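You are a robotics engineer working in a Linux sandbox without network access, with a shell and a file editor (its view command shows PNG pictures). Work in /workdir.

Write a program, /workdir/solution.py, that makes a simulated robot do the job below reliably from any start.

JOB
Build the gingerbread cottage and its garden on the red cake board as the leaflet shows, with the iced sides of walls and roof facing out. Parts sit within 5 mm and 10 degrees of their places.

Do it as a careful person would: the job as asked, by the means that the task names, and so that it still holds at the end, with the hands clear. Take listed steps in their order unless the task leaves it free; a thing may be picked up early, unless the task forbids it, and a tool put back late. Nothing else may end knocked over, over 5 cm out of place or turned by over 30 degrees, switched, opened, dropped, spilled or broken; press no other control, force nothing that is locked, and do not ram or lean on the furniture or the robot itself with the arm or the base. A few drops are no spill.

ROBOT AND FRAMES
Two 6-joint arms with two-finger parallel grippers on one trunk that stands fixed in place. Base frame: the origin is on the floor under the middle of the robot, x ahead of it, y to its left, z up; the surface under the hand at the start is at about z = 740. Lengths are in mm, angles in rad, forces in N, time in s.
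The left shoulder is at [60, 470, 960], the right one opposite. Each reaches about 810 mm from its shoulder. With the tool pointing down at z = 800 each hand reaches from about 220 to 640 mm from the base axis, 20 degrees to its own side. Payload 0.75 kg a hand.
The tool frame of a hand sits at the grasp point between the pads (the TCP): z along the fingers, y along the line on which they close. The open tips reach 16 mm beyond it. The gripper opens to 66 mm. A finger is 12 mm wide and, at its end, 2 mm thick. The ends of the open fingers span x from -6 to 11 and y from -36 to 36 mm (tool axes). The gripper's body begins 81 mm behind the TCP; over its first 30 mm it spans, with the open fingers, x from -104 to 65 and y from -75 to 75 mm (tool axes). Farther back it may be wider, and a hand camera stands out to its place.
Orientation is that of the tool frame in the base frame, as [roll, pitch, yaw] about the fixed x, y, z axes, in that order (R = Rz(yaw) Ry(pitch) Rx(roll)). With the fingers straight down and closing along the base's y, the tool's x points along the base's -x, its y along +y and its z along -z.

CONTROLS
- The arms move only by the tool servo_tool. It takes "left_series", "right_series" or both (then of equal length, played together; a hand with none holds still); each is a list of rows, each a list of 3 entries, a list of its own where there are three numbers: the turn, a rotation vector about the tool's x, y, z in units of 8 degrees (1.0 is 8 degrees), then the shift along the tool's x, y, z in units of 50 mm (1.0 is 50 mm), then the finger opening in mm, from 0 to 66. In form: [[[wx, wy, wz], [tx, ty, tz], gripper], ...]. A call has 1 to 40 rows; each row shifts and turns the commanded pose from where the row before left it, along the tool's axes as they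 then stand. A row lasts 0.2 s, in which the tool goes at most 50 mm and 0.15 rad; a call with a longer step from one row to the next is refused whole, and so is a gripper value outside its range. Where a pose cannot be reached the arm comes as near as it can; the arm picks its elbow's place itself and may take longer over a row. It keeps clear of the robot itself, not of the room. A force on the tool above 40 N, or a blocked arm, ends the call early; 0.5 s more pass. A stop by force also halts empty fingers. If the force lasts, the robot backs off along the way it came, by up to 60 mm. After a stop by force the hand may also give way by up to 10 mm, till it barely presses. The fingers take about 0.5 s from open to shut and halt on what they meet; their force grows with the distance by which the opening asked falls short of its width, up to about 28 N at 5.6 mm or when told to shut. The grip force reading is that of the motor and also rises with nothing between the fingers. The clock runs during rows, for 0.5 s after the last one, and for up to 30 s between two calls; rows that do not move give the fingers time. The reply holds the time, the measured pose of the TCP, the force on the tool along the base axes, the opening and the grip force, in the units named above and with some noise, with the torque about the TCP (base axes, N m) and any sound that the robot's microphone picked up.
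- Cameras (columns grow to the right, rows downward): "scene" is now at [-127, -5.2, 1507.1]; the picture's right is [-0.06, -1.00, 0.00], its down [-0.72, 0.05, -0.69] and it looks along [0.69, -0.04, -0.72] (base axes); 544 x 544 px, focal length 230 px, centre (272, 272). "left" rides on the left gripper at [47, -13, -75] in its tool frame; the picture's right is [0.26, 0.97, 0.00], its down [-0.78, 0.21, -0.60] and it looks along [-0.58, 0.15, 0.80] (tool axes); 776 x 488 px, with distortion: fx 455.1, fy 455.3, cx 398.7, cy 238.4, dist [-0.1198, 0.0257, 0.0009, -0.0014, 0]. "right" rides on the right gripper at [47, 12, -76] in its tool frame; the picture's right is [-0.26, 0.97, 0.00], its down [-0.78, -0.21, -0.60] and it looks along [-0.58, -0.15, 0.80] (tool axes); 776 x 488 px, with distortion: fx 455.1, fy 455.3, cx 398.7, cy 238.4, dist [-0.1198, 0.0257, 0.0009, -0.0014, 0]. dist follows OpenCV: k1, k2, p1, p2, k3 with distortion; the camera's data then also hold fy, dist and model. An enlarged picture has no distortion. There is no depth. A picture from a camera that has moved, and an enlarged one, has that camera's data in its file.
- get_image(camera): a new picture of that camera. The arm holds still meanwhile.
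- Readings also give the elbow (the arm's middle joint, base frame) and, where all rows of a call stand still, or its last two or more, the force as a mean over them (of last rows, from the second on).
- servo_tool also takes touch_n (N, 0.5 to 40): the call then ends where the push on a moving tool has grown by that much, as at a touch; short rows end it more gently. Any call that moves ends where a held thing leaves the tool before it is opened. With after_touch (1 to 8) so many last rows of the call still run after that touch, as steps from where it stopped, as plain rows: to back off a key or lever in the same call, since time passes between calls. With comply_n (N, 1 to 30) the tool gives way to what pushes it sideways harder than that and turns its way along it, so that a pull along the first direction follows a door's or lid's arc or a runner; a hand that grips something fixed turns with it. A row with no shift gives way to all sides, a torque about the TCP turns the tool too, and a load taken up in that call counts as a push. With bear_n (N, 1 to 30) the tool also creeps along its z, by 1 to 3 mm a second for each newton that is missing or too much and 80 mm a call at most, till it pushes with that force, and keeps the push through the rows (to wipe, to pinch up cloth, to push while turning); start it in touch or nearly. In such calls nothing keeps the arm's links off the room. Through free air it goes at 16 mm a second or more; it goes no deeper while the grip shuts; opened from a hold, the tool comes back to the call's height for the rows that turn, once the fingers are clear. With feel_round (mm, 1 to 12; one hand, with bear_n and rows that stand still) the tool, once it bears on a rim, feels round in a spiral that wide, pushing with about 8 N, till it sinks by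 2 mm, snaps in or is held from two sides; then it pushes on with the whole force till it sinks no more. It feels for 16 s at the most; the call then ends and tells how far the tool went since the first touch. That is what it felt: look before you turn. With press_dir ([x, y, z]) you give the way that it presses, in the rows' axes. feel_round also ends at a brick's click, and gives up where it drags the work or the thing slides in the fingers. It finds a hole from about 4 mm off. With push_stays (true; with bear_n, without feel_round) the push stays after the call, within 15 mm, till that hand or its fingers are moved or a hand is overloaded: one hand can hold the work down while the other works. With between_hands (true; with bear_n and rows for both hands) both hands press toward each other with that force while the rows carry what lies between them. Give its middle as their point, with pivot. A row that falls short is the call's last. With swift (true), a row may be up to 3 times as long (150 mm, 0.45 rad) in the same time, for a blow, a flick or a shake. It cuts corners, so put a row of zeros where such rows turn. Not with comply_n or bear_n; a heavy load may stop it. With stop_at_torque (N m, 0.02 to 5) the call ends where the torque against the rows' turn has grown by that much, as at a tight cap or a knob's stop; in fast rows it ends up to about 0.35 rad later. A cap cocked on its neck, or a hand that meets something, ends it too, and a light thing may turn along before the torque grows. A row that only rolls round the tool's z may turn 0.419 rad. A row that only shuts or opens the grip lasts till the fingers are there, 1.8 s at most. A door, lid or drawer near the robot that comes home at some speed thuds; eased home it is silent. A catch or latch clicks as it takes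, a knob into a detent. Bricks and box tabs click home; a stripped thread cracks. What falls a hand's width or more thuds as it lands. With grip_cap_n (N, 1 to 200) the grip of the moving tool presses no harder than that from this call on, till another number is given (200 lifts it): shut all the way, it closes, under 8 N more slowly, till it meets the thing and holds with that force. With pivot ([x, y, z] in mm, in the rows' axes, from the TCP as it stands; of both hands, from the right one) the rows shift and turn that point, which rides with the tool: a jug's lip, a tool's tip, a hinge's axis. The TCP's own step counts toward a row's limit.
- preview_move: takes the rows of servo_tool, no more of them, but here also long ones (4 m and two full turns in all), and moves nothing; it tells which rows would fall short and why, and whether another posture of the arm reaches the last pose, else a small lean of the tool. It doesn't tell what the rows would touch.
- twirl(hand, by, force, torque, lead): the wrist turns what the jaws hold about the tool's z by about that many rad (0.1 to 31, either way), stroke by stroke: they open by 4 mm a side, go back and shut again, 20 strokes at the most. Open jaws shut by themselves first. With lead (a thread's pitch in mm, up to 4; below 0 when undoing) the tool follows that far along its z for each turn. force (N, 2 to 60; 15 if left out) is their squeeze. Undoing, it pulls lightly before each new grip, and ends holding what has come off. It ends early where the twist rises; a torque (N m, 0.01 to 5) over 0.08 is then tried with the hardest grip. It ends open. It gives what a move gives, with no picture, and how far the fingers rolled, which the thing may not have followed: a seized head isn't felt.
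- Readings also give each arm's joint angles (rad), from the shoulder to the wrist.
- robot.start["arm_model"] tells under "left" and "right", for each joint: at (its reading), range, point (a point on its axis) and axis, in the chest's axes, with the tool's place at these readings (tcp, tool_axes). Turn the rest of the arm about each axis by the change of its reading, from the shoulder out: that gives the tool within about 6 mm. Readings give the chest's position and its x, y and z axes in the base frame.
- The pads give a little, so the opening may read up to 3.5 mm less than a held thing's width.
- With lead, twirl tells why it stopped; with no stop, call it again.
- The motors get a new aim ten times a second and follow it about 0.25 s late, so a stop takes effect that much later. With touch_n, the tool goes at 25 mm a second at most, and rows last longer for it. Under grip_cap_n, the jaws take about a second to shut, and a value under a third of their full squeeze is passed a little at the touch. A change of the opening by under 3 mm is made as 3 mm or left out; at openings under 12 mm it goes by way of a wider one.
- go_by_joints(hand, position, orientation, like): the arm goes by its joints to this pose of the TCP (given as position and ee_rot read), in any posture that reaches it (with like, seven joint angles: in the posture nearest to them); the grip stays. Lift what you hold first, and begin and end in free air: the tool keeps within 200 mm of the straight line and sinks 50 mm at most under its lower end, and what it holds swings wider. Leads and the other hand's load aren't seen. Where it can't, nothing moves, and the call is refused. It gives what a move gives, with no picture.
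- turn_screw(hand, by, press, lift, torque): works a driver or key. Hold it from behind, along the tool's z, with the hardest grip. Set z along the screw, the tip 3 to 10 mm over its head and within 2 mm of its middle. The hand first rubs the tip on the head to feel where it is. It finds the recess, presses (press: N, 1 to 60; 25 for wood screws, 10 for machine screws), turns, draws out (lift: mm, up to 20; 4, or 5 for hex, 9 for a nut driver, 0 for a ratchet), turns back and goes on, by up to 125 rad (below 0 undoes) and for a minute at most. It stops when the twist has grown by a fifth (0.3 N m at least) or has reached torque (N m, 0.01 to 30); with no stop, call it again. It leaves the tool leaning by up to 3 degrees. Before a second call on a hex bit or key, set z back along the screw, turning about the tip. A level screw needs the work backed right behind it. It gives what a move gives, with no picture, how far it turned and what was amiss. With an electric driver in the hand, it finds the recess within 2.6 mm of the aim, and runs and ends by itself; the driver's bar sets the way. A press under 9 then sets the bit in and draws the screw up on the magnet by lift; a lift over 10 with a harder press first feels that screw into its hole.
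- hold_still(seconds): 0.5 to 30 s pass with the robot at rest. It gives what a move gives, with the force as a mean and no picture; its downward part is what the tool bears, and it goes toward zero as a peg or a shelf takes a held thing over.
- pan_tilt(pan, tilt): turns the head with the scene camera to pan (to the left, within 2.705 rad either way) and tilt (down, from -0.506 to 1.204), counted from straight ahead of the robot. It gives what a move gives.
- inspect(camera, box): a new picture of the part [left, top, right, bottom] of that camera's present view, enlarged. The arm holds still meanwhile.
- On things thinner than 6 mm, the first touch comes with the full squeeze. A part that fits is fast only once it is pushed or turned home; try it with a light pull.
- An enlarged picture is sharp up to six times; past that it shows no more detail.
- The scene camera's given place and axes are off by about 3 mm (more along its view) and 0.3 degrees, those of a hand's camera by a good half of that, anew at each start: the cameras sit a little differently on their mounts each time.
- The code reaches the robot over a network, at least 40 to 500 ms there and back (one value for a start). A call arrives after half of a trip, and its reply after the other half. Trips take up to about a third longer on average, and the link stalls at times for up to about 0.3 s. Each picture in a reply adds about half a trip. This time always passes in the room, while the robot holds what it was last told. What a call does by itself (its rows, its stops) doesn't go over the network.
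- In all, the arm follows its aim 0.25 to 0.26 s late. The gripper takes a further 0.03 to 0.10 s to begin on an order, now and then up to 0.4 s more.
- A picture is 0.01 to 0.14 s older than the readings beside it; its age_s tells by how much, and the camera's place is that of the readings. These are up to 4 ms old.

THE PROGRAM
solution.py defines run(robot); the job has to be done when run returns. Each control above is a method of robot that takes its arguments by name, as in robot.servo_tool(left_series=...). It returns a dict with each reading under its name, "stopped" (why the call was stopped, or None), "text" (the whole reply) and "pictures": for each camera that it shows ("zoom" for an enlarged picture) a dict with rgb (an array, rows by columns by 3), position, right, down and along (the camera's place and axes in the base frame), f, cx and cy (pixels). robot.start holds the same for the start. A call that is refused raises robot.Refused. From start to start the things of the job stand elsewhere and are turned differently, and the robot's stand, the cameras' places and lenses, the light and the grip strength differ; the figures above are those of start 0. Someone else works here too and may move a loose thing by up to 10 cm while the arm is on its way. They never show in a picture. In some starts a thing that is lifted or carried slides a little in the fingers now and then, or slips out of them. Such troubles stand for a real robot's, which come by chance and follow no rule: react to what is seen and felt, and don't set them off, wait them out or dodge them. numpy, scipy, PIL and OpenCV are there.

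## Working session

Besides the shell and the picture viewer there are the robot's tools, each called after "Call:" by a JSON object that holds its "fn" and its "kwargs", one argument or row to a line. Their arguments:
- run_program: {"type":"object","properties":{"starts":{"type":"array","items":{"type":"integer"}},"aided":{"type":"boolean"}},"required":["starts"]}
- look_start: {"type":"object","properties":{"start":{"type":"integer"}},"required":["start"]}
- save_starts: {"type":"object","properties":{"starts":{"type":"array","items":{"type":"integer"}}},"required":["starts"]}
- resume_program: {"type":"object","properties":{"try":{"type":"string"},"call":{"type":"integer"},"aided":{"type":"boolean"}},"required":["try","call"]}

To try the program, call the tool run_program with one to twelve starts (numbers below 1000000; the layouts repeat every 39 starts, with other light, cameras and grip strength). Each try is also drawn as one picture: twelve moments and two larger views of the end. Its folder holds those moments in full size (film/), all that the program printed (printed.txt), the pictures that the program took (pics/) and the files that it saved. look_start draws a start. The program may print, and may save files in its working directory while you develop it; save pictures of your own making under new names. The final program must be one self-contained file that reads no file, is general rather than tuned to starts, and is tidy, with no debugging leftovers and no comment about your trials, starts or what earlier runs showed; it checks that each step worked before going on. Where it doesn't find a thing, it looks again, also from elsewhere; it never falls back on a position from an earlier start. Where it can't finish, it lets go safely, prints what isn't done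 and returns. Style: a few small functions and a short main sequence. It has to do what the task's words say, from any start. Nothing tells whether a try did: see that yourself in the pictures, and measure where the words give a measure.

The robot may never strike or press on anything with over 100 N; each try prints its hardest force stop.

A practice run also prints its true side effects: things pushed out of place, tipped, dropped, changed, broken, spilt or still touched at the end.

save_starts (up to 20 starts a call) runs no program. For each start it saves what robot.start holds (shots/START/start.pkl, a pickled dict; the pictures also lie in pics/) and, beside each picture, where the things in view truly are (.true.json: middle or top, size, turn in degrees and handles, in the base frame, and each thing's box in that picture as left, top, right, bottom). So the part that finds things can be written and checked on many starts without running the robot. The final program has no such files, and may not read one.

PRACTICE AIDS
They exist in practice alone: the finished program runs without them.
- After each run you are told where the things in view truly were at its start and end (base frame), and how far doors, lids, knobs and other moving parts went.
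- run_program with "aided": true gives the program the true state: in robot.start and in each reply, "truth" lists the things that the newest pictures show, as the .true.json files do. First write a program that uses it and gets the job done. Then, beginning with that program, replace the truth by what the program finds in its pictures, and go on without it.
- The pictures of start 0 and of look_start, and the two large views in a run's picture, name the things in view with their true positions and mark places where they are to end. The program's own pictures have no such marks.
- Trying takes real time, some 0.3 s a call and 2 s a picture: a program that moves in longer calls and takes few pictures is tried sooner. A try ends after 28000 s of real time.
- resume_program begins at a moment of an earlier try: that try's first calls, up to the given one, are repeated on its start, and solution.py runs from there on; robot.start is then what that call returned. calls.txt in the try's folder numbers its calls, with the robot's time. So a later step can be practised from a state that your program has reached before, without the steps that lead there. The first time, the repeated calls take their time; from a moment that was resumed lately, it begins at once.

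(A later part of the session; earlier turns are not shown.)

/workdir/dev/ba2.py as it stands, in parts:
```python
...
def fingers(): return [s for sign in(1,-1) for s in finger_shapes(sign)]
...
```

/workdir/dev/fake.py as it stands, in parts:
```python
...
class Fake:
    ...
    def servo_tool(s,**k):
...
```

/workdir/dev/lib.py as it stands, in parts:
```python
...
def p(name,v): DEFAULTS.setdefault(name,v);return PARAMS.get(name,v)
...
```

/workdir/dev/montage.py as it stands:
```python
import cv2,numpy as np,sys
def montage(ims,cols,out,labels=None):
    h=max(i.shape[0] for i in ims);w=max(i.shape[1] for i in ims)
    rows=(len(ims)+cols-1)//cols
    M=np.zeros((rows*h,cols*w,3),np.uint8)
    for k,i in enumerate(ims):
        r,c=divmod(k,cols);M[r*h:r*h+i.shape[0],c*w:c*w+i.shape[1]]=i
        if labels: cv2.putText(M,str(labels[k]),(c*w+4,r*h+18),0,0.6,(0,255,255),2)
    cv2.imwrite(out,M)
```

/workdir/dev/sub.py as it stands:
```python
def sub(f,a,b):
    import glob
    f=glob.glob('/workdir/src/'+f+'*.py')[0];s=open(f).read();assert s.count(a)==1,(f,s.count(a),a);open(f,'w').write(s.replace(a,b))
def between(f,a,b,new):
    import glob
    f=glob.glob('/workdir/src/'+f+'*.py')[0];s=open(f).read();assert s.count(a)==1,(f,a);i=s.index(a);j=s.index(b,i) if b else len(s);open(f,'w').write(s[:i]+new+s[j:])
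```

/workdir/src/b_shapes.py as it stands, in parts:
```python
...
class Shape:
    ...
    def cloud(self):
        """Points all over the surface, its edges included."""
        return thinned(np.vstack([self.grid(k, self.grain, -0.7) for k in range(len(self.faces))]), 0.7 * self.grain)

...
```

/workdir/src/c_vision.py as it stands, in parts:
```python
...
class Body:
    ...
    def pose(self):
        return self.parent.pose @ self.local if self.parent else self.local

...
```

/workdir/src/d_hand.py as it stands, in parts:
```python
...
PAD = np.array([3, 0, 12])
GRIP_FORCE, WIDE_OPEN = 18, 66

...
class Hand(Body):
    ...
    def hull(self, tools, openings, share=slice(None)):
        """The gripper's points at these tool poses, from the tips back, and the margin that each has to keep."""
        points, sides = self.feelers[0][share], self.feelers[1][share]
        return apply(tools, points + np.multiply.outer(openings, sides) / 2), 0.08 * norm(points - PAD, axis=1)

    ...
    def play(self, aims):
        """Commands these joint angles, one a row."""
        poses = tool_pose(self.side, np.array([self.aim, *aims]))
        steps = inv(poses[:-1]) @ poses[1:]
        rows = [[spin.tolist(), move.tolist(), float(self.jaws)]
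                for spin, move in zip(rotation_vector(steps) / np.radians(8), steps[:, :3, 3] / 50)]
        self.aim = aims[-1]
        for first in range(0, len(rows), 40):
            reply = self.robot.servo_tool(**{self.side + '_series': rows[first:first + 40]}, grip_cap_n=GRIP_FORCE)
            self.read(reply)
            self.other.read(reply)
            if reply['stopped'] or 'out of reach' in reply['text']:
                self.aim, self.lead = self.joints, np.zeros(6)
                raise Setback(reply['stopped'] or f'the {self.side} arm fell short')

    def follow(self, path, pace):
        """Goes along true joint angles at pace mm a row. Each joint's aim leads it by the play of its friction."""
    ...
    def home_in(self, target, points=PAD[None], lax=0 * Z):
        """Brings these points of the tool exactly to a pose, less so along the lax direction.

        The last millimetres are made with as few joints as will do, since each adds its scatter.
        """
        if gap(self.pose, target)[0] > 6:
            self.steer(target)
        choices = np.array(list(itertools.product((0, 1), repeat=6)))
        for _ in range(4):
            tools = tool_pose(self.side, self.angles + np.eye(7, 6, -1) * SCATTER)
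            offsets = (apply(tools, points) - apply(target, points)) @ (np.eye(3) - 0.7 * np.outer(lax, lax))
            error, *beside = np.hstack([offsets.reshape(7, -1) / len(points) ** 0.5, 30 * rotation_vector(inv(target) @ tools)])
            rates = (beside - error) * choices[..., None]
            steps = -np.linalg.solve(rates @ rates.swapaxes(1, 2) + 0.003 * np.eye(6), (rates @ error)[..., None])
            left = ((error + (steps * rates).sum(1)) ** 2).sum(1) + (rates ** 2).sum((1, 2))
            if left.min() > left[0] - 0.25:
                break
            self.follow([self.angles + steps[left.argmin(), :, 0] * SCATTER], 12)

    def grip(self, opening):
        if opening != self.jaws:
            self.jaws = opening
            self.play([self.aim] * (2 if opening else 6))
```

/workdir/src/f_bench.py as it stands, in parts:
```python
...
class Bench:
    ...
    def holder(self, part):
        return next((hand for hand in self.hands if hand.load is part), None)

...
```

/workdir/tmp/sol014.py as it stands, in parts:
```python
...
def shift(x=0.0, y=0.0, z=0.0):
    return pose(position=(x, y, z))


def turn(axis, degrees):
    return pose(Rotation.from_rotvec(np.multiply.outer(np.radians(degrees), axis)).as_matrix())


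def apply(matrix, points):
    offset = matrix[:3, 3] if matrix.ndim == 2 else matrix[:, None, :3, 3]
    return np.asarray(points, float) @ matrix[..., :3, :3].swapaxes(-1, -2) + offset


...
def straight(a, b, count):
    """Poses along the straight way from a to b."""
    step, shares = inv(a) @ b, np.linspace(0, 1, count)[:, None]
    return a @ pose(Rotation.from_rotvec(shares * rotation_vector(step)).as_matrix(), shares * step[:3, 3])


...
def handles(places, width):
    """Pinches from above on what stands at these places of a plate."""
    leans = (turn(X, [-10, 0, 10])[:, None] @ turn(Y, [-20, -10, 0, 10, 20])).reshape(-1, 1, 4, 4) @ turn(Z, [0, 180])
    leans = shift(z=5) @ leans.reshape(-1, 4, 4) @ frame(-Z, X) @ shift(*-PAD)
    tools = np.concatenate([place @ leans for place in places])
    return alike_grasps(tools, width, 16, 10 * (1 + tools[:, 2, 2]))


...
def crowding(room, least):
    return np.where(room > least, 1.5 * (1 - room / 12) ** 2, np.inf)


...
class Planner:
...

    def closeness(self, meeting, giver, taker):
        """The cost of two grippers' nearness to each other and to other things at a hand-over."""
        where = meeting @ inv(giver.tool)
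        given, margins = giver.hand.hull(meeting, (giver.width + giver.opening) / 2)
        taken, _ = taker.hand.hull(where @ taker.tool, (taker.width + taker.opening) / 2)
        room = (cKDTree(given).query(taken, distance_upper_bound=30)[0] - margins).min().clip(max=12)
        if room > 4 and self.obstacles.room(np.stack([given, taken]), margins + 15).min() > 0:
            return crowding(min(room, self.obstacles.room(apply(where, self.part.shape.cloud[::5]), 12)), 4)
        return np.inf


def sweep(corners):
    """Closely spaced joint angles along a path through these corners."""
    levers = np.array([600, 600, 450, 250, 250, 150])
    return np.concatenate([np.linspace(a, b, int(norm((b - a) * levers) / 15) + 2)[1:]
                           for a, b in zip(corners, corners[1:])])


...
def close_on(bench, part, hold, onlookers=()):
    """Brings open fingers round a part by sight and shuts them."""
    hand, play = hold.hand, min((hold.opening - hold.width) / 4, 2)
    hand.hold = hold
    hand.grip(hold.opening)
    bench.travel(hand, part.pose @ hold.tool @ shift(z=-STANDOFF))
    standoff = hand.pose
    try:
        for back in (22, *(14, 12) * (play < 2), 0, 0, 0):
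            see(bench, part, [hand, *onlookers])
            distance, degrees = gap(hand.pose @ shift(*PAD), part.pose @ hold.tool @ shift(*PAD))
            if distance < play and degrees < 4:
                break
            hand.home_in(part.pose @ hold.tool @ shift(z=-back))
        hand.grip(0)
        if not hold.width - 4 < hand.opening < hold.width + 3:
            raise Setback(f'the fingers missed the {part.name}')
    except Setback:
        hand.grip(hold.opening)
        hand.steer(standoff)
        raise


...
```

```bash
cd /workdir && cat src/f_bench.py; cat dev/build.py dev/sub.py dev/hooks.py dev/state.py; cat tmp/ed.py | head -20
```

```text
# ---------------------------------------------------------------- the table and what is on it

ON_TABLE = np.array([1, 1, 0.01, 0.01, 0.01, 0.35])
RESTING = np.array([1.5, 1.5, 1, 2, 2, 2])
SIGHT = 105
DBG = __import__('os').environ.get('DBG')


def plates(table):
    """The cake board, the rack and the tray, each with the rings or the holder by which it can be drawn."""
    board, rack, tray = board_shape(), rack_shape(), tray_shape()
    return [Part(name, shape, grasps, Site(table, np.eye(4), 0), leeway=2 * ON_TABLE) for name, shape, grasps in (
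        ('board', board, handles([RING_PLACES[2] @ shift(y=-30)], 42)),
        ('rack', rack, handles(RACK_SLOTS[:2], 18)),
        ('tray', tray, handles([TRAY_RINGS[1] @ shift(y=25)], 33)))]


def batch(name, shape, grasping, sites, holders=(), edges=(), **more):
    """Parts of one kind, one for each site. Those without a holder to start in have to be found."""
    grasps = grasping(shape, *edges)
    parts = [Part(name, shape, grasps, site, **more) for site in sites]
    for part, holder in zip(parts, holders):
        part.parent, part.local = holder.parent, holder.local
    return parts


def sites(plate, places, stroke=0, **more):
    return [Site(plate, place, stroke, **more) for place in places]


def cottage(board, rack):
    """The parts of the cottage, in the leaflet's order."""
    sides, ends = HOUSE @ turn(Z, [180, 0]), HOUSE @ turn(Z, [-90, 90]) @ shift(y=-45)
    slopes = sides @ shift(z=PEAK) @ turn(X, SLOPE - 90) @ shift(y=-3, z=-91.7)
    slots, nest = sites(rack, RACK_SLOTS), sites(rack, [RACK_CHIMNEY], 6)
    walls = batch('side wall', wall_shape(), cookie_grasps, sites(board, sides @ shift(y=-45), 9), slots,
                  edges=(56.8, (42, 50, 58), 16.3, 3.5))
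    front, back = sites(board, ends, 66, bearers=walls)
    edges = (56.8, (10, 17, 24), 16.3, 3.5)
    gables = (batch('door gable', gable_shape(True), cookie_grasps, [front], slots[4:], edges)
              + batch('window gable', gable_shape(False), cookie_grasps, [back], slots[5:], edges))
    door = batch('door', door_shape(), cookie_grasps, sites(board, [DOOR_PLACE], 11.5), sites(rack, [RACK_DOOR]),
                 edges=(0, (10, 22), 24, 14), stopovers=sites(board, FENCE_PLACES, 11.5), alike=2)
    roofs = batch('roof panel', roof_shape(), cookie_grasps, sites(board, slopes, 10, way_out=-Y, bearers=gables),
                  slots[2:], edges=(57.3, [47.7], 15.5, 4.5))
    ridge = sites(board, [HOUSE @ shift(z=PEAK - 4.8) @ ACROSS], 12, bearers=roofs)
    return walls + gables + door + roofs + batch('chimney', chimney_shape(), chimney_grasps, ridge, nest,
                                                 stopovers=nest, alike=2)


def garden(board, tray):
    """The parts of the garden, in the leaflet's order."""
    slots, beds = sites(board, FENCE_PLACES, 11.5), sites(board, RING_PLACES, 5.5, play=0.8)
    cones, rings = sites(tray, TRAY_CONES, 16.3, play=0.7), sites(tray, TRAY_RINGS, 4.2, play=0.8)
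    return (batch('tree', tree_shape(), cookie_grasps, sites(board, TREE_PLACES, 12), sites(tray, TRAY_TREES[::-1]),
                  edges=(0, [8], 18, 14), stopovers=slots, alike=2)
            + batch('lollipop', lollipop_shape(), lollipop_grasps, sites(board, LOLLIPOP_PLACES, 16.3, play=0.7),
                    stopovers=cones, alike=18)
            + batch('fence', fence_shape(), cookie_grasps, slots, sites(tray, TRAY_FENCES[::-1]),
                    edges=(0, (10, 20), 54, 11), stopovers=slots, alike=2)
            + batch('purple gumdrop', gumdrop_shape(PURPLE), gumdrop_grasps, beds[:2], stopovers=rings, alike=18)
            + batch('yellow gumdrop', gumdrop_shape(YELLOW), gumdrop_grasps, beds[2:], stopovers=rings, alike=18))


class Bench:
    """The robot and its model of the table."""

    def __init__(self, robot):
        self.troubles = Setback, robot.Refused
        self.hands = left, right = Hand(robot, 'left'), Hand(robot, 'right')
        left.other, right.other = right, left
        self.eye = Camera(robot, 'scene', None, camera_pose(robot.start['pictures']['scene']))
        self.table = Body('table')
        self.board, self.rack, self.tray = self.plates = plates(self.table)
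        self.fixtures = [Body('trunk', Shape(box(60, 180, -600, 600, 825, 835, DARK), 12), sharp=False),
                         Body('leaflet', leaflet_shape(), sharp=False)]
        self.parts = cottage(self.board, self.rack) + garden(self.board, self.tray)

    def bodies(self, *left_out):
        """All that has been found, but for these bodies."""
        arms = [piece for hand in self.hands if hand not in left_out for piece in hand.pieces()]
        things = [thing for thing in self.plates + self.parts if thing.parent and self.holder(thing) not in left_out]
        return arms + [thing for thing in things if thing not in left_out] + self.fixtures

    def holder(self, part):
        return next((hand for hand in self.hands if hand.load is part), None)

    def is_free(self, site):
        return all(norm((part.centre - site.pose[:3, 3])[:2]) > 25 for part in self.parts if part.parent)

    def plan(self, part, site):
        """The best way to get a part to a site, or else to a stopover on the way there."""
        hand, obstacles = self.holder(part), Obstacles(self.bodies(part, *self.hands))

        def planner(site):
            return Planner(part, site, self.hands, obstacles, (self.board.centre * (1, 0.5, 1)) + (-65, 0, 50))

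        def leg(planner):
            return planner.from_hold(hand) if hand else planner.from_rest(part.pose, self.way_out(part))

        last = planner(site)
        plan = leg(last)
        options = [(plan.cost, plan, site)]
        for stop in filter(self.is_free, part.stopovers):
            if min(cost for cost, *_ in options) > 2 * DETOUR + 1:
                plan = leg(planner(stop))
                options.append((plan.cost + DETOUR + last.from_rest(stop.pose, LIFT * Z).cost, plan, stop))
        cost, plan, site = min(options, key=lambda option: option[0])
        if not np.isfinite(cost):
            raise Setback(f'no way to bring the {part.name} to its place')
        return plan, site

    def handle(self, plate, goal):
        """The best hold by which to slide a plate to a goal."""
        obstacles, grasps = Obstacles(self.bodies(plate, *self.hands)), plate.grasps
        costs = [access(hand, plate.pose[None], grasps, LIFT * Z, obstacles)[0] + hand.strain(goal @ grasps.tools)
                 for hand in self.hands]
        plan = cheapest(Plan(cost.min(), grasps.hold(hand, cost.argmin())) for hand, cost in zip(self.hands, costs))
        if not np.isfinite(plan.cost):
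            raise Setback(f'no hold on the {plate.name}')
        return plan.hold

    def way_out(self, part):
        """The straight move that frees a part from where it is."""
        site = part.site
        if norm((part.pose - site.pose)[:3, 3]) < site.stroke + 5:
            return (site.seat(site.stroke + HOVER) - site.seat())[:3, 3]
        return LIFT * Z

    def travel(self, hand, tool):
        goal = hand.angles_for(tool)
        if abs(goal - hand.angles).max() > 0.06:
            hand.follow(route(hand, goal, Obstacles(self.bodies(hand))), pace=38)

    def park(self, *hands):
        for hand in hands:
            self.travel(hand, frame(-Z, -X, SHOULDER[hand.side] + (240, 0, 50)))

    def find_plate(self, plate):
        view = self.eye.snap(plate.centre, 200)
        if careful_fit([view], self.bodies(), {plate: 10 * ON_TABLE}, plate).support(plate) < DOUBTFUL:
            raise Setback(f'the {plate.name} is not to be seen')
        return view

    def survey(self):
        """Finds the board by its colour and the two plates beside it, and lines up the head's camera."""
        self.park(*self.hands)
        view = self.eye.snap((480, 0, TABLE), 450)
        spots = view.spots(patches(colour_map(view, self.fixtures[:1], RED))[0], view.depths(self.fixtures[:1]) - 14)
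        middle = np.append((spots.min(0) + spots.max(0))[:2] / 2, TABLE + PLATE)
        for plate, side in zip(self.plates, (0, 1, -1)):
            plate.put(shift(*middle + side * 287 * Y - abs(side) * 10 * X), self.table)
        self.fixtures[1].local = shift(*middle)
        views = [self.find_plate(plate) for plate in self.plates]
        Fit(views, self.bodies(), {self.eye: (3, 3, 5, 0.3, 0.3, 0.3)} | dict.fromkeys(self.plates, 3 * ON_TABLE), rough=())
        for plate in self.plates:
            plate.site.local = plate.local

    def calibrate(self, hand):
        """Finds an arm's bias and how its camera sits."""
        self.travel(hand, frame(-Z, -X, SHOULDER[hand.side] * (0, 0.4, 1) + (self.board.centre[0] - 150) * X))
        views = [self.eye.snap(hand.fingers[0].centre, SIGHT), hand.camera.snap(hand.pose[:3, 3], SIGHT)]
        for doubt in (3, 1):
            careful_fit(views, self.bodies(), {hand: doubt * BIAS_SIGMA, hand.camera: (1.5, 1.5, 1.5, 0.05, 0.05, 0.05)},
                        hand.fingers[0])
        self.park(hand)

    def snaps(self, body, hands):
        radius = max(body.shape.radius, SIGHT)
        return [camera.snap(body.centre, radius) for camera in [self.eye] + [hand.camera for hand in hands]]

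    def look(self, part, hands):
        """Fits the hands, the part and what lies round it to new pictures."""
        holder, wobble = self.holder(part), 3 if part.is_round else p('wob', 0.5)
        if holder and not part.is_round:
            holder.level_load()
        free = {hand: hand.doubt * BIAS_SIGMA for hand in hands}
        free |= {holder.pinch: (2, 0.3, 2, wobble, 3, wobble)} if holder else {part: part.leeway}
        near = {body: 0.3 * RESTING for body in part.site.bearers if norm(body.centre - part.centre) < 150}
        near |= {plate: 0.5 * ON_TABLE for plate in self.plates if 0 < norm(plate.centre - part.centre) < 190}
        fit = careful_fit(self.snaps(part, hands), self.bodies(), free, part, near)
        for hand in hands:
            hand.doubt = 0.3
        return fit

    def viewpoint(self, hand, part, clear_of=()):
        """The pose of a free hand in which its camera adds most to what the head sees of a part."""
        centre, obstacles = part.centre, Obstacles([*self.bodies(hand), *clear_of])
        ways = RANDOM.normal(size=(6000, 3))
        ways[:, 2] = abs(ways[:, 2]) + 0.4
        eyes = centre + unit(ways) * RANDOM.uniform(240, 420, (6000, 1))
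        tools = frame(centre - eyes, RANDOM.normal(size=eyes.shape), eyes) @ inv(hand.camera.local)
        strains = hand.strain(tools)
        tools = tools[np.argsort(strains + RANDOM.random(6000))[:min(np.isfinite(strains).sum(), 80)]]
        points, margins = hand.hull(tools, np.full(len(tools), WIDE_OPEN))
        tools = tools[obstacles.room(points[:, ::4], margins[::4], 45) >= 45][:20]
        free, blurs = {part: np.full(6, 3.0), hand: BIAS_SIGMA}, []
        for tool in tools:
            hand.show(joints_for(hand.side, tool), WIDE_OPEN)
            views = [camera.foresee(centre, SIGHT) for camera in (self.eye, hand.camera)]
            rates = np.concatenate([Outline(view, self.bodies(), 4).rates(free) for view in views])
            blurs.append(np.diag(inv(rates.T @ rates + np.eye(12)))[:6].sum())
        hand.show(hand.angles, hand.opening)
        return tools[np.argmin(blurs)] if blurs else None

    def watch(self, part, foreseen=None):
        """Brings a free hand's camera to bear on a part, as it will be with its holder in the foreseen pose.

        Gives the hands that see it.
        """
        holder, clear_of = self.holder(part), []
        hand = holder.other if holder else min(self.hands, key=lambda hand: norm(SHOULDER[hand.side] - part.centre))
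        if foreseen is not None:
            clear_of = [Body(piece.name, piece.shape, None, piece.pose) for piece in holder.pieces()]
            holder.show(holder.angles_for(foreseen), holder.opening)
        tool = self.viewpoint(hand, part, clear_of)
        hand.other.show(hand.other.angles, hand.other.opening)
        if tool is not None:
            if not holder:
                self.park(hand.other)
            hand.grip(WIDE_OPEN)
            self.travel(hand, tool)
        return [hand] * (tool is not None) + [holder] * bool(holder)

    def views_of_table(self):
        """Pictures of the whole table, from the head first and then from the hands."""
        self.park(*self.hands)
        yield self.eye.snap(self.board.site.pose[:3, 3], 450)
        for plate in self.plates:
            for hand in self.watch(plate):
                self.look(plate, [hand])
                yield hand.camera.snap(plate.centre, 300)

    def sightings(self, part, view):
        """Spots on the table where a view shows a part's colour that the model doesn't account for."""
        depths = view.depths(self.bodies(part)) - 0.6 * part.shape.radius
        found = [view.spots(patch, depths).mean(0) for patch in patches(colour_map(view, self.bodies(part), part.shape.colour))]
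        return [spot for spot in found if (abs(spot - self.board.site.pose[:3, 3] + 45 * X) < (235, 550, 130)).all()][:3]

    def lies_on(self, plate, points, margin=-3):
        return (abs(apply(inv(plate.pose), points)[..., :2]) < plate.shape.edges.max((0, 1))[:2] + margin).all(-1)

    def steadiness(self, part):
        """Favours poses in which a part lies low and doesn't sink into what is under it."""
        points = apply(part.pose, part.shape.cloud)
        floor = TABLE + PLATE * np.any([self.lies_on(plate, points) for plate in self.plates], 0)
        height = apply(part.pose, part.shape.heart)[2] - TABLE + (floor - points[:, 2]).max().clip(0)
        return np.exp(-height / p('kk', 16))

    def recognise(self, part, views, spot, former):
        """Gives a part the pose near a spot that suits the views best, and tells its support."""
        heart, pivot = shift(*part.shape.heart), Body('pivot')
        silhouette = Silhouette(views, self.bodies(part), part.shape)
        found, starts, fits = silhouette.guesses(spot), [former @ heart], []
        for guess in [frame(Z, found[0, :3, 0], found[0, :3, 3]), *found]:
            distances, degrees = gap(guess @ part.turns[:, None], np.array(starts))
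            if len(starts) < 30 and ((distances > 8) | (degrees > 22)).all():
                starts.append(guess)
        part.parent, part.local = pivot, inv(heart)
        hands = {view.camera.parent: 0.3 * BIAS_SIGMA for view in views[1:]}
        before = snapshot(hands)
        for pivot.local in starts:
            restore(before)
            fit = Fit(views, self.bodies(), {pivot: (2, 2, 2, 6, 6, 6)}, hands, rough=(8, 4)[part.is_round:])
            cover = silhouette.cover(pivot.local[None], 0.7)[0]
            if DBG: print(f'   ev {fit.evidence(part):.0f} sup {fit.support(part):.2f} cover {cover:.3f} st {self.steadiness(part):.2f}',pivot.local[:3,3],np.round(pivot.local[:3,2]*10))
            fits.append((max(fit.evidence(part), 0.1) * cover * self.steadiness(part), fit))
        best = max(fits, key=lambda pair: pair[0])[1]
        restore(best.state)
        return best.support(part)

    def identify(self, part, spot):
        """Looks at a spot from two sides, and tells whether the part is there."""
        holder, former, parent = self.holder(part), part.pose, part.parent
        if norm(part.centre - spot) > 30:
            part.put(shift(*spot - part.shape.middle), self.table)
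        try:
            hands = self.watch(part)
            views = self.snaps(part, hands)
            careful_fit(views, self.bodies(part), {hand: hand.doubt * BIAS_SIGMA for hand in hands}, self.board)
            if self.recognise(part, views, spot, former) < 0.45:
                return False
            bases = [plate for plate in self.plates if self.lies_on(plate, apply(part.pose, part.shape.heart))]
            former, parent = part.pose, holder.pinch if holder else (bases + [self.table])[0]
            return True
        finally:
            part.put(former, parent)

    def find(self, part):
        """Makes sure of where a part is: where it was thought to be, or else anywhere on the table."""
        holders = [hand for hand in self.hands if hand.load is part]

        def is_seen():
            return self.look(part, holders).support(part) > DOUBTFUL

        if part.parent and is_seen():
            return
        if part.parent and not holders:
            self.park(*self.hands)
            for plate in self.plates:
                self.find_plate(plate)
        if part.parent and (is_seen() or self.identify(part, part.centre)):
            return
        if not holders:
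            part.parent = None
            for view in self.views_of_table():
                if any(self.identify(part, spot) for spot in self.sightings(part, view)):
                    return
        raise Setback(f'the {part.name} is not to be found')
# build.py dev [ONLY] [extra file] | final
import sys,re;sys.path.insert(0,'/workdir/dev')
from lib import *
s=source()
s=re.sub(r"\bp\('(\w+)', (-?[\d.]+)\)",lambda m:'%g'%round(PARAMS.get(m[1],float(m[2])),1),s)
if sys.argv[1]=='dev':
    s="import os\nfor _k in('OMP_NUM_THREADS','OPENBLAS_NUM_THREADS'): os.environ[_k]='1'\n"+s+f"\nONLY={sys.argv[2] if len(sys.argv)>2 else None}\n"+open('/workdir/dev/state.py').read()+open('/workdir/dev/hooks.py').read()+''.join(open(f).read() for f in sys.argv[3:])
open('/workdir/solution.py','w').write(s);compile(s,'solution.py','exec');print(len(s.split('\n')),'lines')
def sub(f,a,b):
    import glob
    f=glob.glob('/workdir/src/'+f+'*.py')[0];s=open(f).read();assert s.count(a)==1,(f,s.count(a),a);open(f,'w').write(s.replace(a,b))
def between(f,a,b,new):
    import glob
    f=glob.glob('/workdir/src/'+f+'*.py')[0];s=open(f).read();assert s.count(a)==1,(f,a);i=s.index(a);j=s.index(b,i) if b else len(s);open(f,'w').write(s[:i]+new+s[j:])


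# ================================================================ DEV HOOKS
import pickle as _pk, time as _tm, traceback as _tb, os as _os, functools as _ft
cv2.setNumThreads(1)
np.set_printoptions(precision=1,suppress=True,linewidth=250)
_D=dict(n=0,t=0,B=None,truth=None,log=None,pk=None)
def _say(*a):
    print(f"[{_D['n']} {_D['t']:.0f}s]",*a,file=_D['log'],flush=True)
def _rec(**k): _pk.dump(dict(k,n=_D['n'],t=_D['t']),_D['pk']);_D['pk'].flush()
class _Robot:
    def __init__(s,r): s.r=r;s.start=r.start;s.Refused=r.Refused
    def __getattr__(s,name):
        def call(**k):
            r=getattr(s.r,name)(**k);_D['n']+=1;_D['t']=r.get('t',_D['t'])
            if r.get('truth'): _D['truth']=r['truth']
            for p_ in r['pictures'].values(): p_['n']=_D['n']
            odd=[l for l in r['text'].split('\n') if any(w in l for w in('heard','stopped','reach','body'))]
            if odd: _say('!!',odd)
            if name!='inspect': _rec(kind='call',name=name,r={a:b for a,b in r.items() if a not in('pictures','text','truth')},aims=[h.aim for h in _D['B'].hands] if _D['B'] else None,ways=[h.lead for h in _D['B'].hands] if _D['B'] else None,side=[a[0] for a in k if 'series' in a])
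            return r
        return call
def _wrap(owner,name,around):
    f=owner[name] if isinstance(owner,dict) else getattr(owner,name)
    g=_ft.wraps(f)(lambda *a,**k: around(f,*a,**k))
    owner.__setitem__(name,g) if isinstance(owner,dict) else setattr(owner,name,g)
def _init(f,s,*a): f(s,*a);_D['B']=s
_wrap(Bench,'__init__',_init)
def _view(f,s,camera,picture): f(s,camera,picture);s.n=picture.get('n')
_wrap(View,'__init__',_view)
def _dev(a,b):
    d=inv(a)@b;return np.r_[b[:3,3]-a[:3,3],np.degrees(a[:3,:3]@rotation_vector(d))]
def _fit(f,views,bodies,sought,subject,steady={}):
    B=_D['B'];pre=get_state(B);K={id(v):k for k,v in nodes_of(B).items()};p0={n:n.pose for n in sought};t=_tm.process_time();s0=subject.pose@shift(*subject.shape.middle)
    fit=f(views,bodies,sought,subject,steady)
    tr=''
    if _D['truth'] and subject in B.parts and subject.parent:
        c=min(_D['truth'],key=lambda t:norm(np.array(t['centre'])-subject.centre));tr=f"est-true {subject.centre-c['centre']} tilt {c['tilt']}"
    _rec(kind='fit',pre=pre,post=get_state(B),views=[(K[id(v.camera)],v.n) for v in views],sought={K[id(n)]:s for n,s in sought.items()},steady={K[id(n)]:s for n,s in steady.items()},subject=K.get(id(subject)),truth=_D['truth'],support=fit.support(subject))
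    _say(f"   fit {subject.name} sup {fit.support(subject):.2f} agr",' '.join(f'{fit.agreement(v):.2f}' for v in views),f"w{fit.sigmas[0]/list(sought.values())[0][0] if sought else 0:.0f} cpu {_tm.process_time()-t:.1f}",'moved',_dev(s0,subject.pose@shift(*subject.shape.middle)),
         ' '.join(f'{K[id(n)]} {_dev(p0[n],n.pose) if n in B.hands else _dev(pre[K[id(n)]][1],n.local)}' for n in sought if n is not subject),tr)
    return fit
_wrap(globals(),'careful_fit',_fit)
def _fp(f,s,plate):
    r=f(s,plate);_say(f'plate {plate.name} at {plate.pose[:2,3]} off home {_dev(plate.site.pose,plate.pose)}');return r
_wrap(Bench,'find_plate',_fp)
def _steer(f,s,target,*a,**k):
    d=_dev(s.pose,target);n=_D['n'];f(s,target,*a,**k);_say(f'   steer {s.side} {d} left {_dev(target,s.pose)} calls {_D["n"]-n}')
_wrap(Hand,'steer',_steer)
def _home(f,s,target,points=PAD[None],*a):
    n=_D['n'];f(s,target,points,*a);m=shift(*points.mean(0));_say(f'   home {s.side} left {_dev(target@m,s.pose@m)} calls {_D["n"]-n}')
_wrap(Hand,'home_in',_home)
def _travel(f,s,hand,tool):
    n=_D['n'];t=_tm.process_time();f(s,hand,tool)
    if n!=_D['n']: _say(f'   travel {hand.side} to {tool[:3,3]} z {np.round(tool[:3,2]*10)} left {_dev(tool,hand.pose)} q {np.round(hand.joints*10)} bias {np.degrees(hand.bias)} cpu {_tm.process_time()-t:.1f}')
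_wrap(Bench,'travel',_travel)
def _plan(f,s,part,site):
    t=_tm.process_time();plan,to=f(s,part,site)
    _say(f"plan {part.name} {plan.hold.hand.side} cost {plan.cost:.1f} pad {apply(plan.hold.tool,PAD)} w {plan.hold.width}",f'-> pad {apply(plan.taker.tool,PAD)}' if plan.taker else '','STOPOVER'*(to is not site),f'cpu {_tm.process_time()-t:.1f}');return plan,to
_wrap(Bench,'plan',_plan)
def _grip(f,s,o):
    n=_D['n'];f(s,o)
    if n!=_D['n'] and o==0: _say(f'   shut {s.side} {s.opening}')
_wrap(Hand,'grip',_grip)
def _misfit(f,*a): r=f(*a);_say(f'      misfit h {r[0].mean():.1f} max {r[0].max():.1f} aside {r[1]:.1f}');return r
_wrap(globals(),'misfit',_misfit)
def _named(f,*a,**k):
    _say(f.__name__,*[x.name for x in a if isinstance(x,Body)])
    try: return f(*a,**k)
    except Setback as e: _say('SETBACK',f.__name__,e);raise
for _n in('pick_up','hand_over','ease_in','let_go','drag'):
    if _n in globals(): _wrap(globals(),_n,_named)
def _advance(f,*a,**k):
    try: return f(*a,**k)
    except Setback as e: _say('SETBACK',e);raise
_wrap(globals(),'advance',_advance)
def _install(f,B,part,*a):
    i=B.parts.index(part)
    if ONLY is not None and i not in ONLY: return True
    t=_D['t'];r=f(B,part,*a);m=shift(*part.shape.middle);_say('=====' if _D['t']>t else '-----',i,part.name,f"{_D['t']-t:.0f}s",_dev(min(part.site.pose@part.turns,key=lambda a:gap(a,part.pose)[1])@m,part.pose@m));return r
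_wrap(globals(),'install',_install)
_wrap(Bench,'find',_advance)
def _snaps(f,s,body,hands):
    _D['views']=f(s,body,hands);_D['pre']=get_state(s);return _D['views']
_wrap(Bench,'snaps',_snaps)
def _identify(f,s,part,spot):
    t=_tm.process_time();former=(part.parent is not None,part.pose);r=f(s,part,spot);K={id(v):k for k,v in nodes_of(s).items()};tr=''
    if _D['truth']:
        c=min(_D['truth'],key=lambda t:norm(np.array(t['centre'])-part.centre));tr=f"est-true {part.centre-c['centre']} tilt {c['tilt']} {c['name']}"
    _rec(kind='fit',what='identify',spot=spot,former=former,pre=_D['pre'],post=get_state(s),views=[(K[id(v.camera)],v.n) for v in _D['views']],subject=K[id(part)],truth=_D['truth'],support=0,ok=r)
    _say(f'identify {part.name} {r} at {part.centre} tilt {np.degrees(np.arccos(part.pose[2,2])):.0f} on',part.parent and part.parent.name,f'cpu {_tm.process_time()-t:.1f}',tr);return r
_wrap(Bench,'identify',_identify)
_run=run
def run(robot):
    _D['log']=open('dev.log','w');_D['pk']=open('dev.pkl','wb');_pk.dump(robot.start,open('start.pkl','wb'))
    try: (globals().get('experiment') or _run)(_Robot(robot))
    except Exception: _say(_tb.format_exc());print(_tb.format_exc()[-700:])
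    _say('END cpu',_tm.process_time());_rec(kind='end',post=get_state(_D['B']))
# shared by the run hooks and the offline tools
def nodes_of(B):
    N={'eye':B.eye,'table':B.table,'trunk':B.fixtures[0],'leaflet':B.fixtures[1]}
    N.update({p.name:p for p in B.plates});N.update({f'p{i}':p for i,p in enumerate(B.parts)})
    for h in B.hands: N.update({h.side:h,h.side+'.pinch':h.pinch,h.side+'.cam':h.camera})
    return N
def get_state(B):
    N=nodes_of(B);K={id(v):k for k,v in N.items()}
    S={k:(K.get(id(v.parent)),v.local.copy()) for k,v in N.items()}
    S['homes']=[p.site.local for p in B.plates]
    S['hands']=[dict(joints=h.joints,bias=h.bias,opening=h.opening,doubt=h.doubt,aim=h.aim,lead=h.lead,jaws=h.jaws,hold=h.hold and tuple(h.hold[1:]),load=K.get(id(h.load))) for h in B.hands]
    return S
def set_state(B,S):
    N=nodes_of(B)
    for k,v in N.items(): v.parent,v.local=N.get(S[k][0]),S[k][1].copy()
    for p_,m in zip(B.plates,S.get('homes',[])): p_.site.local=m
    for h,d in zip(B.hands,S['hands']): vars(h).update(d);h.load=N.get(d['load']);h.hold=d.get('hold') and Hold(h,*d['hold']);h.show(h.angles,h.opening)
import sys;sys.path.insert(0,'/workdir/dev')
from sub import *
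sub('b',"p('SHADED', (175, 168, 156)), p('RED', (172, 52, 46)), p('CHERRY', (150, 30, 25))","(150, 135, 120), (165, 58, 51), (170, 50, 42)")
sub('b',"(185, 108, 54), (55, 135, 58), (188, 142, 90)","p('GINGER', (178, 104, 56)), p('GREEN', (72, 138, 66)), (188, 142, 90)")
sub('b',"""            + [([level(rectangle(-width, width, -depth - play, depth + play) / 2, 0.3)], p('FLOOR', None))] * (depth < 10 and bool(p('FLOOR', None))))""",
"""            + [([level(rectangle(-width, width, -depth - play, depth + play) / 2, 0.3)], HOLLOW)] * (depth < 10))""")
sub('b',"PINK, PURPLE, YELLOW = (230, 102, 133), (117, 68, 141), (216, 170, 42)","PINK, PURPLE, YELLOW, HOLLOW = (230, 102, 133), (117, 68, 141), (216, 170, 42), (110, 65, 56)")
sub('c',"p('shade', 0.2)","p('shade', 0.3)")
sub('c',"0.07 * (fit is fits[0])","p('stay', 0.12) * (fit is fits[0])")
# flat parts lie flat on the pads
sub('d',"""    def pieces(self):""",'''    def level_load(self):
        """A flat part can only slide and swivel between the pads."""
        x, _, z, at = self.pinch.local[:3].T * (1, 0, 1)
        self.pinch.local = frame(z, x, at)

    def pieces(self):''')
sub('f',"""        holder, wobble = self.holder(part), 3 if part.is_round else 1
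""","""        holder, wobble = self.holder(part), 3 if part.is_round else p('wob', 0.5)
        if holder and not part.is_round:
            holder.level_load()
```

```bash
cd /workdir && cat dev/descents.py dev/seg.sh dev/lib.py; python dev/descents.py 014 | cut -c1-220 | head -50; cat dev/params.json | head -c 1500
```

```text
import sys,re,glob
for f in sorted(glob.glob(f'/workdir/runs/{sys.argv[1]}*/dev.log')):
    L=open(f).read().split('\n');cur=None
    for i,l in enumerate(L):
        m=re.search(r'\] ease_in (.*) (left|right) site',l)
        if m: cur=[f.split('/')[-2][4:],re.match(r'\[(\d+)',l)[1],m[1][:8],m[2][0]];n=0;last=None;down=False
        elif cur:
            m=re.search(r'misfit h (\S+) max (\S+) aside (\S+)',l)
            if m:
                if down: cur.append(f'h{m[1]}/a{m[3]}')
                else: last=f'h{m[1]}/a{m[3]}';n+=1
            m=re.search(r'steer \w+ \[(.*?)\] left \[(.*?)\]',l)
            if m and 'home' not in L[i+1] and 'misfit' in L[i+2] and 'misfit' in L[i-1]:
                if not down: cur+=[f'{n}x',last]
                down=True;cur.append('>('+','.join(m[2].split()[:3])+')')
            if 'let_go' in l or 'SETBACK' in l:
                bad='SETBACK' in l
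                if bad or len(sys.argv)>2: print(*cur,'CAUGHT' if 'caught' in l else l.split('SETBACK')[-1][8:40] if bad else '')
                cur=None
#!/bin/bash
# seg.sh RUN PART [width]: the log of one part, without the moves
awk -v k=$2 'BEGIN{p=(k==0)} p; $3=="=====" && $4==k-1 {p=1} $3=="=====" && $4==k {exit}' /workdir/runs/$1/dev.log | grep -v "   steer\|   home" | sed -E 's/ agr ([0-9. ]+) w([0-9]) cpu [0-9.]+/ \1 w\2/; s/ q \[.*//; s/ +/ /g; s/\[ /[/g' | cut -c1-${3:-150}
import os
for k in('OMP_NUM_THREADS','OPENBLAS_NUM_THREADS'): os.environ[k]='1'
# loads src/*.py into one namespace with tunable parameters
import glob,json,os,sys,pickle,time
import numpy as np,cv2
sys.path.insert(0,'/workdir/dev')
from montage import montage
from vt import load,tagged
PF='/workdir/dev/params.json'
PARAMS=json.load(open(PF)) if os.path.exists(PF) else {}
DEFAULTS={}
def p(name,v): DEFAULTS.setdefault(name,v);return PARAMS.get(name,v)
def source(which='abcdefgh'): return ''.join(open(f).read() for f in sorted(glob.glob('/workdir/src/*.py')) if os.path.basename(f)[0] in which)
def use(ns,which='abc'): ns['p']=p;exec(compile(source(which),'src','exec'),ns)
def campose(c): 
    M=np.eye(4);U,_,V=np.linalg.svd(np.array([c['right'],c['down'],c['along']]).T);M[:3,:3]=U@V;M[:3,3]=c['position'];return M
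def overlay(view,bodies,zoom=1,crop=None):
    import copy
    v=copy.copy(view);v.focal=view.focal*zoom;v.centre=view.centre*zoom;v.size=view.size*zoom
    keys,colours,owners=v.render(bodies,1);c=colours[keys&0xFFFF]
    im=cv2.resize(view.rgb,None,fx=zoom,fy=zoom,interpolation=cv2.INTER_CUBIC)[...,::-1].copy()
    o=owners[keys&0xFFFF]
    e=np.zeros(keys.shape,bool);e[:-1]|=(np.abs(c[1:]-c[:-1]).max(2)>14)|(o[1:]!=o[:-1]);e[:,:-1]|=(np.abs(c[:,1:]-c[:,:-1]).max(2)>14)|(o[:,1:]!=o[:,:-1])
    im[e]=(im[e]*.3+np.array([255,255,0])*.7).astype(np.uint8)
    return im
start0 142 side wal r 3x h16.7/a0.4 >(-0.9,0.2,2.9) h3.4/a1.3 >(-1.,2.3,2.8) h2.7/a1.3 >(-0.8,1.3,1.4) h1.4/a1.4 CAUGHT
start0 251 side wal r 3x h15.6/a0.8 >(-1.,0.4,1.3) h2.6/a1.6 >(-0.6,2.1,1.6) h2.7/a1.9 >(-0.7,1.8,1.8) h3.0/a1.8 >(-0.4,1.,2.1) h2.9/a0.9 CAUGHT
start0 526 door l 5x h16.4/a1.0 >(5.8,-3.2,13.1) h11.8/a7.4 CAUGHT
start0 769 roof pan r 3x h14.5/a1.1 >(0.6,2.7,7.1) h7.4/a2.6 >(0.7,1.9,3.9) h3.9/a1.1 >(0.3,2.,1.5) h2.0/a2.3 CAUGHT
start0 1123 tree r 4x h18.1/a0.5 >(3.7,3.1,11.2) h11.0/a5.7 CAUGHT
start1 457 door r  the door is not where it was th
start12 341 door l 4x h15.4/a0.7 >(1.8,-2.1,6.5) h5.0/a3.2 >(1.8,-1.8,5.8) h4.6/a3.3 >(2.1,-2.2,5.6) h4.6/a3.1 CAUGHT
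start12 579 chimney l 4x h16.1/a0.9 >(1.5,-0.9,5.8) h4.3/a1.3 >(1.,-0.3,4.1) h2.5/a3.2 >(1.7,-0.2,0.2) h0.6/a3.6 CAUGHT
start12 615 chimney l 3x h18.2/a0.8 >(0.8,0.6,7.5) h7.6/a4.7 CAUGHT
start16 356 door l 5x h10.5/a1.1 >(4.1,-4.,8.6) h11.5/a8.0 CAUGHT
start2 593 roof pan l 3x h15.9/a0.6 >(-3.2,-5.7,6.2) h9.6/a3.5 >(-3.8,-3.8,5.) h9.0/a3.8 >(-2.6,-2.8,4.9) h6.9/a3.2 CAUGHT
start20 488 door l 3x h15.9/a1.3 >(1.7,-0.9,10.9) h11.7/a1.7  the door is not where it was th
start20 520 door l  the door is not where it was th
start20 569 door l  the door is not where it was th
start20 587 door l  too far for the left arm
start20 614 door l 3x h17.2/a1.2 >(0.,-3.3,11.7) h11.3/a3.9 >(1.6,-5.5,11.2) h11.6/a6.9 CAUGHT
start20 643 door l 4x h17.0/a1.3 >(2.9,-2.2,11.3) h11.2/a3.1 >(3.3,-4.6,10.3) h10.1/a6.8 CAUGHT
start3 586 roof pan l 3x h16.1/a1.1 >(-3.4,-4.,8.2) h9.9/a4.0 >(-3.8,-2.8,5.6) h9.3/a4.1 CAUGHT
start7 958 lollipop r  too far for the right arm
start7 960 lollipop r  too far for the right arm
start7 962 lollipop r  too far for the right arm
start7 964 lollipop r  too far for the right arm
start7 966 lollipop r  too far for the right arm
start7 968 lollipop r  too far for the right arm
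start7 970 lollipop r  too far for the right arm
start7 972 lollipop r  too far for the right arm
start7 974 lollipop r  too far for the right arm
start7 976 lollipop r  too far for the right arm
start7 978 lollipop r  too far for the right arm
start7 980 lollipop r  too far for the right arm
start7 982 lollipop r  too far for the right arm
start8 391 door l  the door is not where it was th
{"bar_w": 5.4, "bar_b": 2.05, "eave": 55.52, "house": 45.84, "doorx": -23.52, "doory": -18.97, "tx0": 85.96, "ty": 107.96, "tx1": 15.76, "ly": 95.21, "lx": -46.33, "fy": 97.09, "fx": -102.68, "rx0": -61.58, "rx1": -103.62, "ry": 30.07, "slots_y": -18.94, "ttx": 69.62, "tcy": 49.95, "tcy2": -30.2, "tcx": -0.23, "trx": -124.6, "try": 24.93, "try0": 0.21, "fi6": 4.73, "fi7": 19.07, "fz1": -51.16, "fx1": -26.93, "fx2": 26.91, "fi4": 4.63, "fi5": 22.13, "fz2": -43.43, "fx3": -24.71, "fx4": 28.19, "fz3": -32.39, "fx5": -21.08, "fx6": 20.01, "fi2": 4.23, "fi3": 19.53, "fz4": 16.8, "fx7": -1.9, "fx8": 7.83, "fi0": 0, "fi1": 1.6, "rail_l": 73.23, "play": 1.07, "rail_h": 8.9, "bar_d": 2.51, "stop_l": 12.74, "stop_s": 131.48, "stop_h": 8.97, "bl": 248.9, "bw": 279.42, "door_h": 11.23, "lap": 5.84, "trw": 8.97, "tree_h": 11.96, "fence_h": 11.33, "c0": 9.61, "c1": 7.89, "c2": 3.45, "c_h": 16.28, "r0": 13.93, "r1": 12.88, "r2": 9.77, "r3": 10.0, "r_h": 5.35, "hw": 6.1, "hb": 2.07, "h0": 12.33, "h1": 20.02, "h2": 12.85, "rox": 0.63, "rl": 318.8, "rw": 227.3, "h3": 12.82, "h4": 5.24, "toy0": -0.33, "tl": 297.99, "tw": 229.13, "h5": 12.54, "h6": 12.44, "tc0": 7.97, "tc1": 6.7, "tc_h": 16.32, "tr_0": 12.94, "tr_1": 9.49, "tr_h": 4.19, "wslot": 31.97, "slot_w": 3.66, "wwx": 18.87, "wwz": 34.62, "wwh": 10.97, "ice_w": 1.12, "ice_h": 0.62, "notchx": 7.85, "notchz": 86.07, "holew": 4.54, "hole0": 37.93, "hole1":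 57.44, "scz": 14.12, "scd": 16.2, "scr": 7.98, "tab0": 51.39, "tab1": 35.95, "tabh": 1
```

```bash
cd /workdir && cat > tmp/ed.py <<'EOF'
import sys;sys.path.insert(0,'/workdir/dev')
from sub import *
sub('b',"p('GINGER', (178, 104, 56)), p('GREEN', (72, 138, 66))","(178, 104, 56), (72, 138, 66)")
sub('c',"p('stay', 0.12)","0.12")
sub('g',"*(14, 12) * (play < 2), 0, 0, 0)","*((14, 12) if play < 2 else ()), 0, 0, 0)")
# shared grip
sub('d',"GRIP_FORCE, WIDE_OPEN = 18, 66","GRIP_FORCE, SHARED_GRIP_FORCE, WIDE_OPEN = 18, 13, 66")
sub('d',"""        self.aim = aims[-1]
        for first in range(0, len(rows), 40):
            reply = self.robot.servo_tool(**{self.side + '_series': rows[first:first + 40]}, grip_cap_n=GRIP_FORCE)
""","""        self.aim, force = aims[-1], GRIP_FORCE if self.jaws or self.other.jaws else SHARED_GRIP_FORCE
        for first in range(0, len(rows), 40):
            reply = self.robot.servo_tool(**{self.side + '_series': rows[first:first + 40]}, grip_cap_n=force)
""")
sub('d',"""        if opening != self.jaws:
            self.jaws = opening
            self.play(""","""        \"\"\"Opens or shuts the fingers. A hand that already holds the part eases its grip first.\"\"\"
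        if opening != self.jaws:
            self.jaws = opening
            if not opening and self.other.load:
                self.other.play([self.other.aim] * 2)
            self.play(""")
# stall
sub('d',"""        choices = np.array(list(itertools.product((0, 1), repeat=6)))
""","""        choices, before = np.array(list(itertools.product((0, 1), repeat=6))), np.inf
""")
sub('d',"""            if left.min() > left[0] - 0.25:
                break
            self.follow(""","""            if left.min() > left[0] - 0.25 or left[0] > max(0.6 * before, 9):
                break
            before = left[0]
            self.follow(""")
sub('e',"""    leans = (turn(X, [-10, 0, 10])[:, None] @ turn(Y, [-20, -10, 0, 10, 20])).reshape(-1, 1, 4, 4) @ turn(Z, [0, 180])
""","""    leans = turn(Y, [-20, -10, 0, 10, 20])[:, None] @ turn(Z, [0, 180])
""")
between('e',"    def closeness(","\n\ndef sweep",'''    def closeness(self, meeting, giver, taker):
        """The cost of two grippers' nearness to each other and to other things, as the one comes and the other goes."""
        where, backing = meeting @ inv(giver.tool), straight(shift(), shift(z=-STANDOFF), 3)
        given, margins = giver.hand.hull(meeting @ backing, (giver.width + giver.opening) / 2)
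        taken, _ = taker.hand.hull(where @ taker.tool @ backing, (taker.width + taker.opening) / 2)
        room = self.obstacles.room(apply(where, self.part.shape.cloud[::5]), 12)
        for still, moving in ((given[0], taken), (taken[0], given[1:])):
            if room > 4:
                room = min(room, (cKDTree(still).query(moving, distance_upper_bound=30)[0] - margins).min())
        is_clear = room > 4 and self.obstacles.room(np.stack([given[0], taken[0]]), margins + 15).min() > 0
        return crowding(room, 4) if is_clear else np.inf
''')
sub('f',"""        return all(norm((part.centre - site.pose[:3, 3])[:2]) > 25 for part in self.parts if part.parent)""",
"""        resting = [part for part in self.parts if part.parent and not self.holder(part)]
        return all(norm((part.centre - site.pose[:3, 3])[:2]) > 22 for part in resting)""")
sub('f',"DBG = __import__('os').environ.get('DBG')\n","")
between('f',"            if DBG:","            fits.append((max","")
EOF
python tmp/ed.py; cat dev/pt.py dev/pt2.py dev/layouts.py; ls shots | tr '\n' ' '
```

```text
import sys;sys.path.insert(0,'/workdir/dev')
from lib import *
np.set_printoptions(precision=2,suppress=True,linewidth=200)
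use(globals(),'abcdefg')
class R:
    Refused=KeyError
    def __init__(s,n): s.start=pickle.load(open(f'/workdir/shots/{n}/start.pkl','rb'))
LAY=pickle.load(open('/workdir/dev/layouts.pkl','rb'))
def setup(n,bx=None,rx=None,tx=None,B=None):
    B=B or Bench(R(n));L=LAY[n];b=L['board'].copy();b[:2,3]=np.round((b[:2,3]-[35,15])/50)*50+[35,15]
    B.fixtures[1].local=b.copy();r=L['rack'].copy();t=L['tray'].copy()
    if bx: b[0,3]=min(b[0,3],bx)
    if rx: r[0,3]=min(r[0,3],rx)
    if tx: t[0,3]=min(t[0,3],tx)
    for p_,m in zip(B.plates,(b,r,t)): p_.put(m,B.table);p_.site.local=m
    def place(part,t):
        part.put(shift(*t['centre'])@turn(Z,t['yaw'])@turn(Y,t['tilt'])@shift(*-part.shape.middle),B.table)
    lol=[t for t in L['truth'] if 'lolli' in t['name']];gum=[t for t in L['truth'] if 'gum' in t['name']]
    for part,t in zip([p_ for p_ in B.parts if 'lolli' in p_.name],lol): place(part,t)
    for part,t in zip([p_ for p_ in B.parts if 'gum' in p_.name],gum): place(part,t)
    return B
def report(B,part):
    try: plan,site=B.plan(part,part.site)
    except Setback:
        P=Planner(part,part.site,B.hands,Obstacles(B.bodies(part,*B.hands)),None)
        pk=min(access(h,part.pose@part.turns,part.grasps,LIFT*Z,P.obstacles).min() for h in B.hands);e=min(v.min() for v in P.endings.values())
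        return 'XX('+'p'*bool(pk==np.inf)+'e'*bool(e==np.inf)+')'
    return plan.hold.hand.side[0]+('>' if plan.taker else '')+('S' if site is not part.site else '')+f'{plan.cost:.1f}'
if __name__=='__main__':
    lim=eval(sys.argv[2])
    for n in eval(sys.argv[1]):
        t0=time.time();B=setup(n,*lim);o=[]
        for part in B.parts:
            if part.parent: o.append(part.name.split()[0][:4]+':'+report(B,part))
            part.put(part.site.pose,B.board)
        print(n,B.board.pose[:2,3],' '.join(o),f'{time.time()-t0:.0f}s',flush=True)
# planner on the sweets, with the board drawn near and all before them built
from pt import *
for n in eval(sys.argv[1]):
    t0=time.time();B=setup(n,440,440,eval(sys.argv[2]));o=[]
    for i,part in enumerate(B.parts):
        if part.parent and (i in (11,12) or i>14): o.append(part.name.split()[0][:4]+f'({np.degrees(np.arccos(part.pose[2,2])):.0f}):'+report(B,part))
        part.put(part.site.pose,B.board)
    print(n,B.tray.pose[:2,3],' '.join(o),f'{time.time()-t0:.0f}s',flush=True)
import sys;sys.path.insert(0,'/workdir/dev')
from lib import *
np.set_printoptions(precision=2,suppress=True,linewidth=200)
use(globals(),'abcdefg')
class R:
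    def __init__(s,n): s.start=pickle.load(open(f'/workdir/shots/{n}/start.pkl','rb'))
out={}
B=Bench(R(0));sh=B.board.shape
for n in range(39):
    st=R(n).start;tr=json.load(open(f'/workdir/shots/{n}/pics/000_scene.true.json'))['things']
    w=min((t for t in tr if 'wall' in t['name']),key=lambda t:t['centre'][0]);t=sorted([t for t in tr if 'tree' in t['name']],key=lambda t:t['centre'][1])
    rack=shift(*w['centre'][:2],752)@turn(Z,w['yaw'])@inv(RACK_SLOTS[0])
    f=sorted([t for t in tr if 'fence' in t['name']],key=lambda t:t['centre'][1])[-1]
    tray=shift(*f['centre'][:2],752)@turn(Z,f['yaw'])@inv(TRAY_FENCES[0])
    mid=(rack[:3,3]+tray[:3,3])/2+[10,0,0]
    cam=Body('c',local=camera_pose(st['pictures']['scene']));v=View(cam,st['pictures']['scene'])
    b=Body('b',sh,None,shift(*mid));H=[Hand(R(n),h) for h in('left','right')]
    pic=dict(st['pictures']['scene']);pic['rgb']=cv2.resize(pic['rgb'],None,fx=3,fy=3,interpolation=cv2.INTER_CUBIC)
    for k in('f','cx','cy'): pic[k]*=3
    Fit([View(cam,pic)],[b]+H[0].pieces()+H[1].pieces(),{b:[8,8,.01,.01,.01,.01]})
    out[n]=dict(board=b.local,rack=rack,tray=tray,truth=tr)
    print(n,b.local[:2,3].round(),rack[:2,3].round(),w['yaw']+90,tray[:2,3].round(),f['yaw']+90,len(t))
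pickle.dump(out,open('/workdir/dev/layouts.pkl','wb'))
0 1 10 11 12 13 14 15 16 17 18 19 2 20 21 22 23 24 25 26 27 28 29 3 30 31 32 33 34 35 36 37 38 4 5 6 7 8 9 
```

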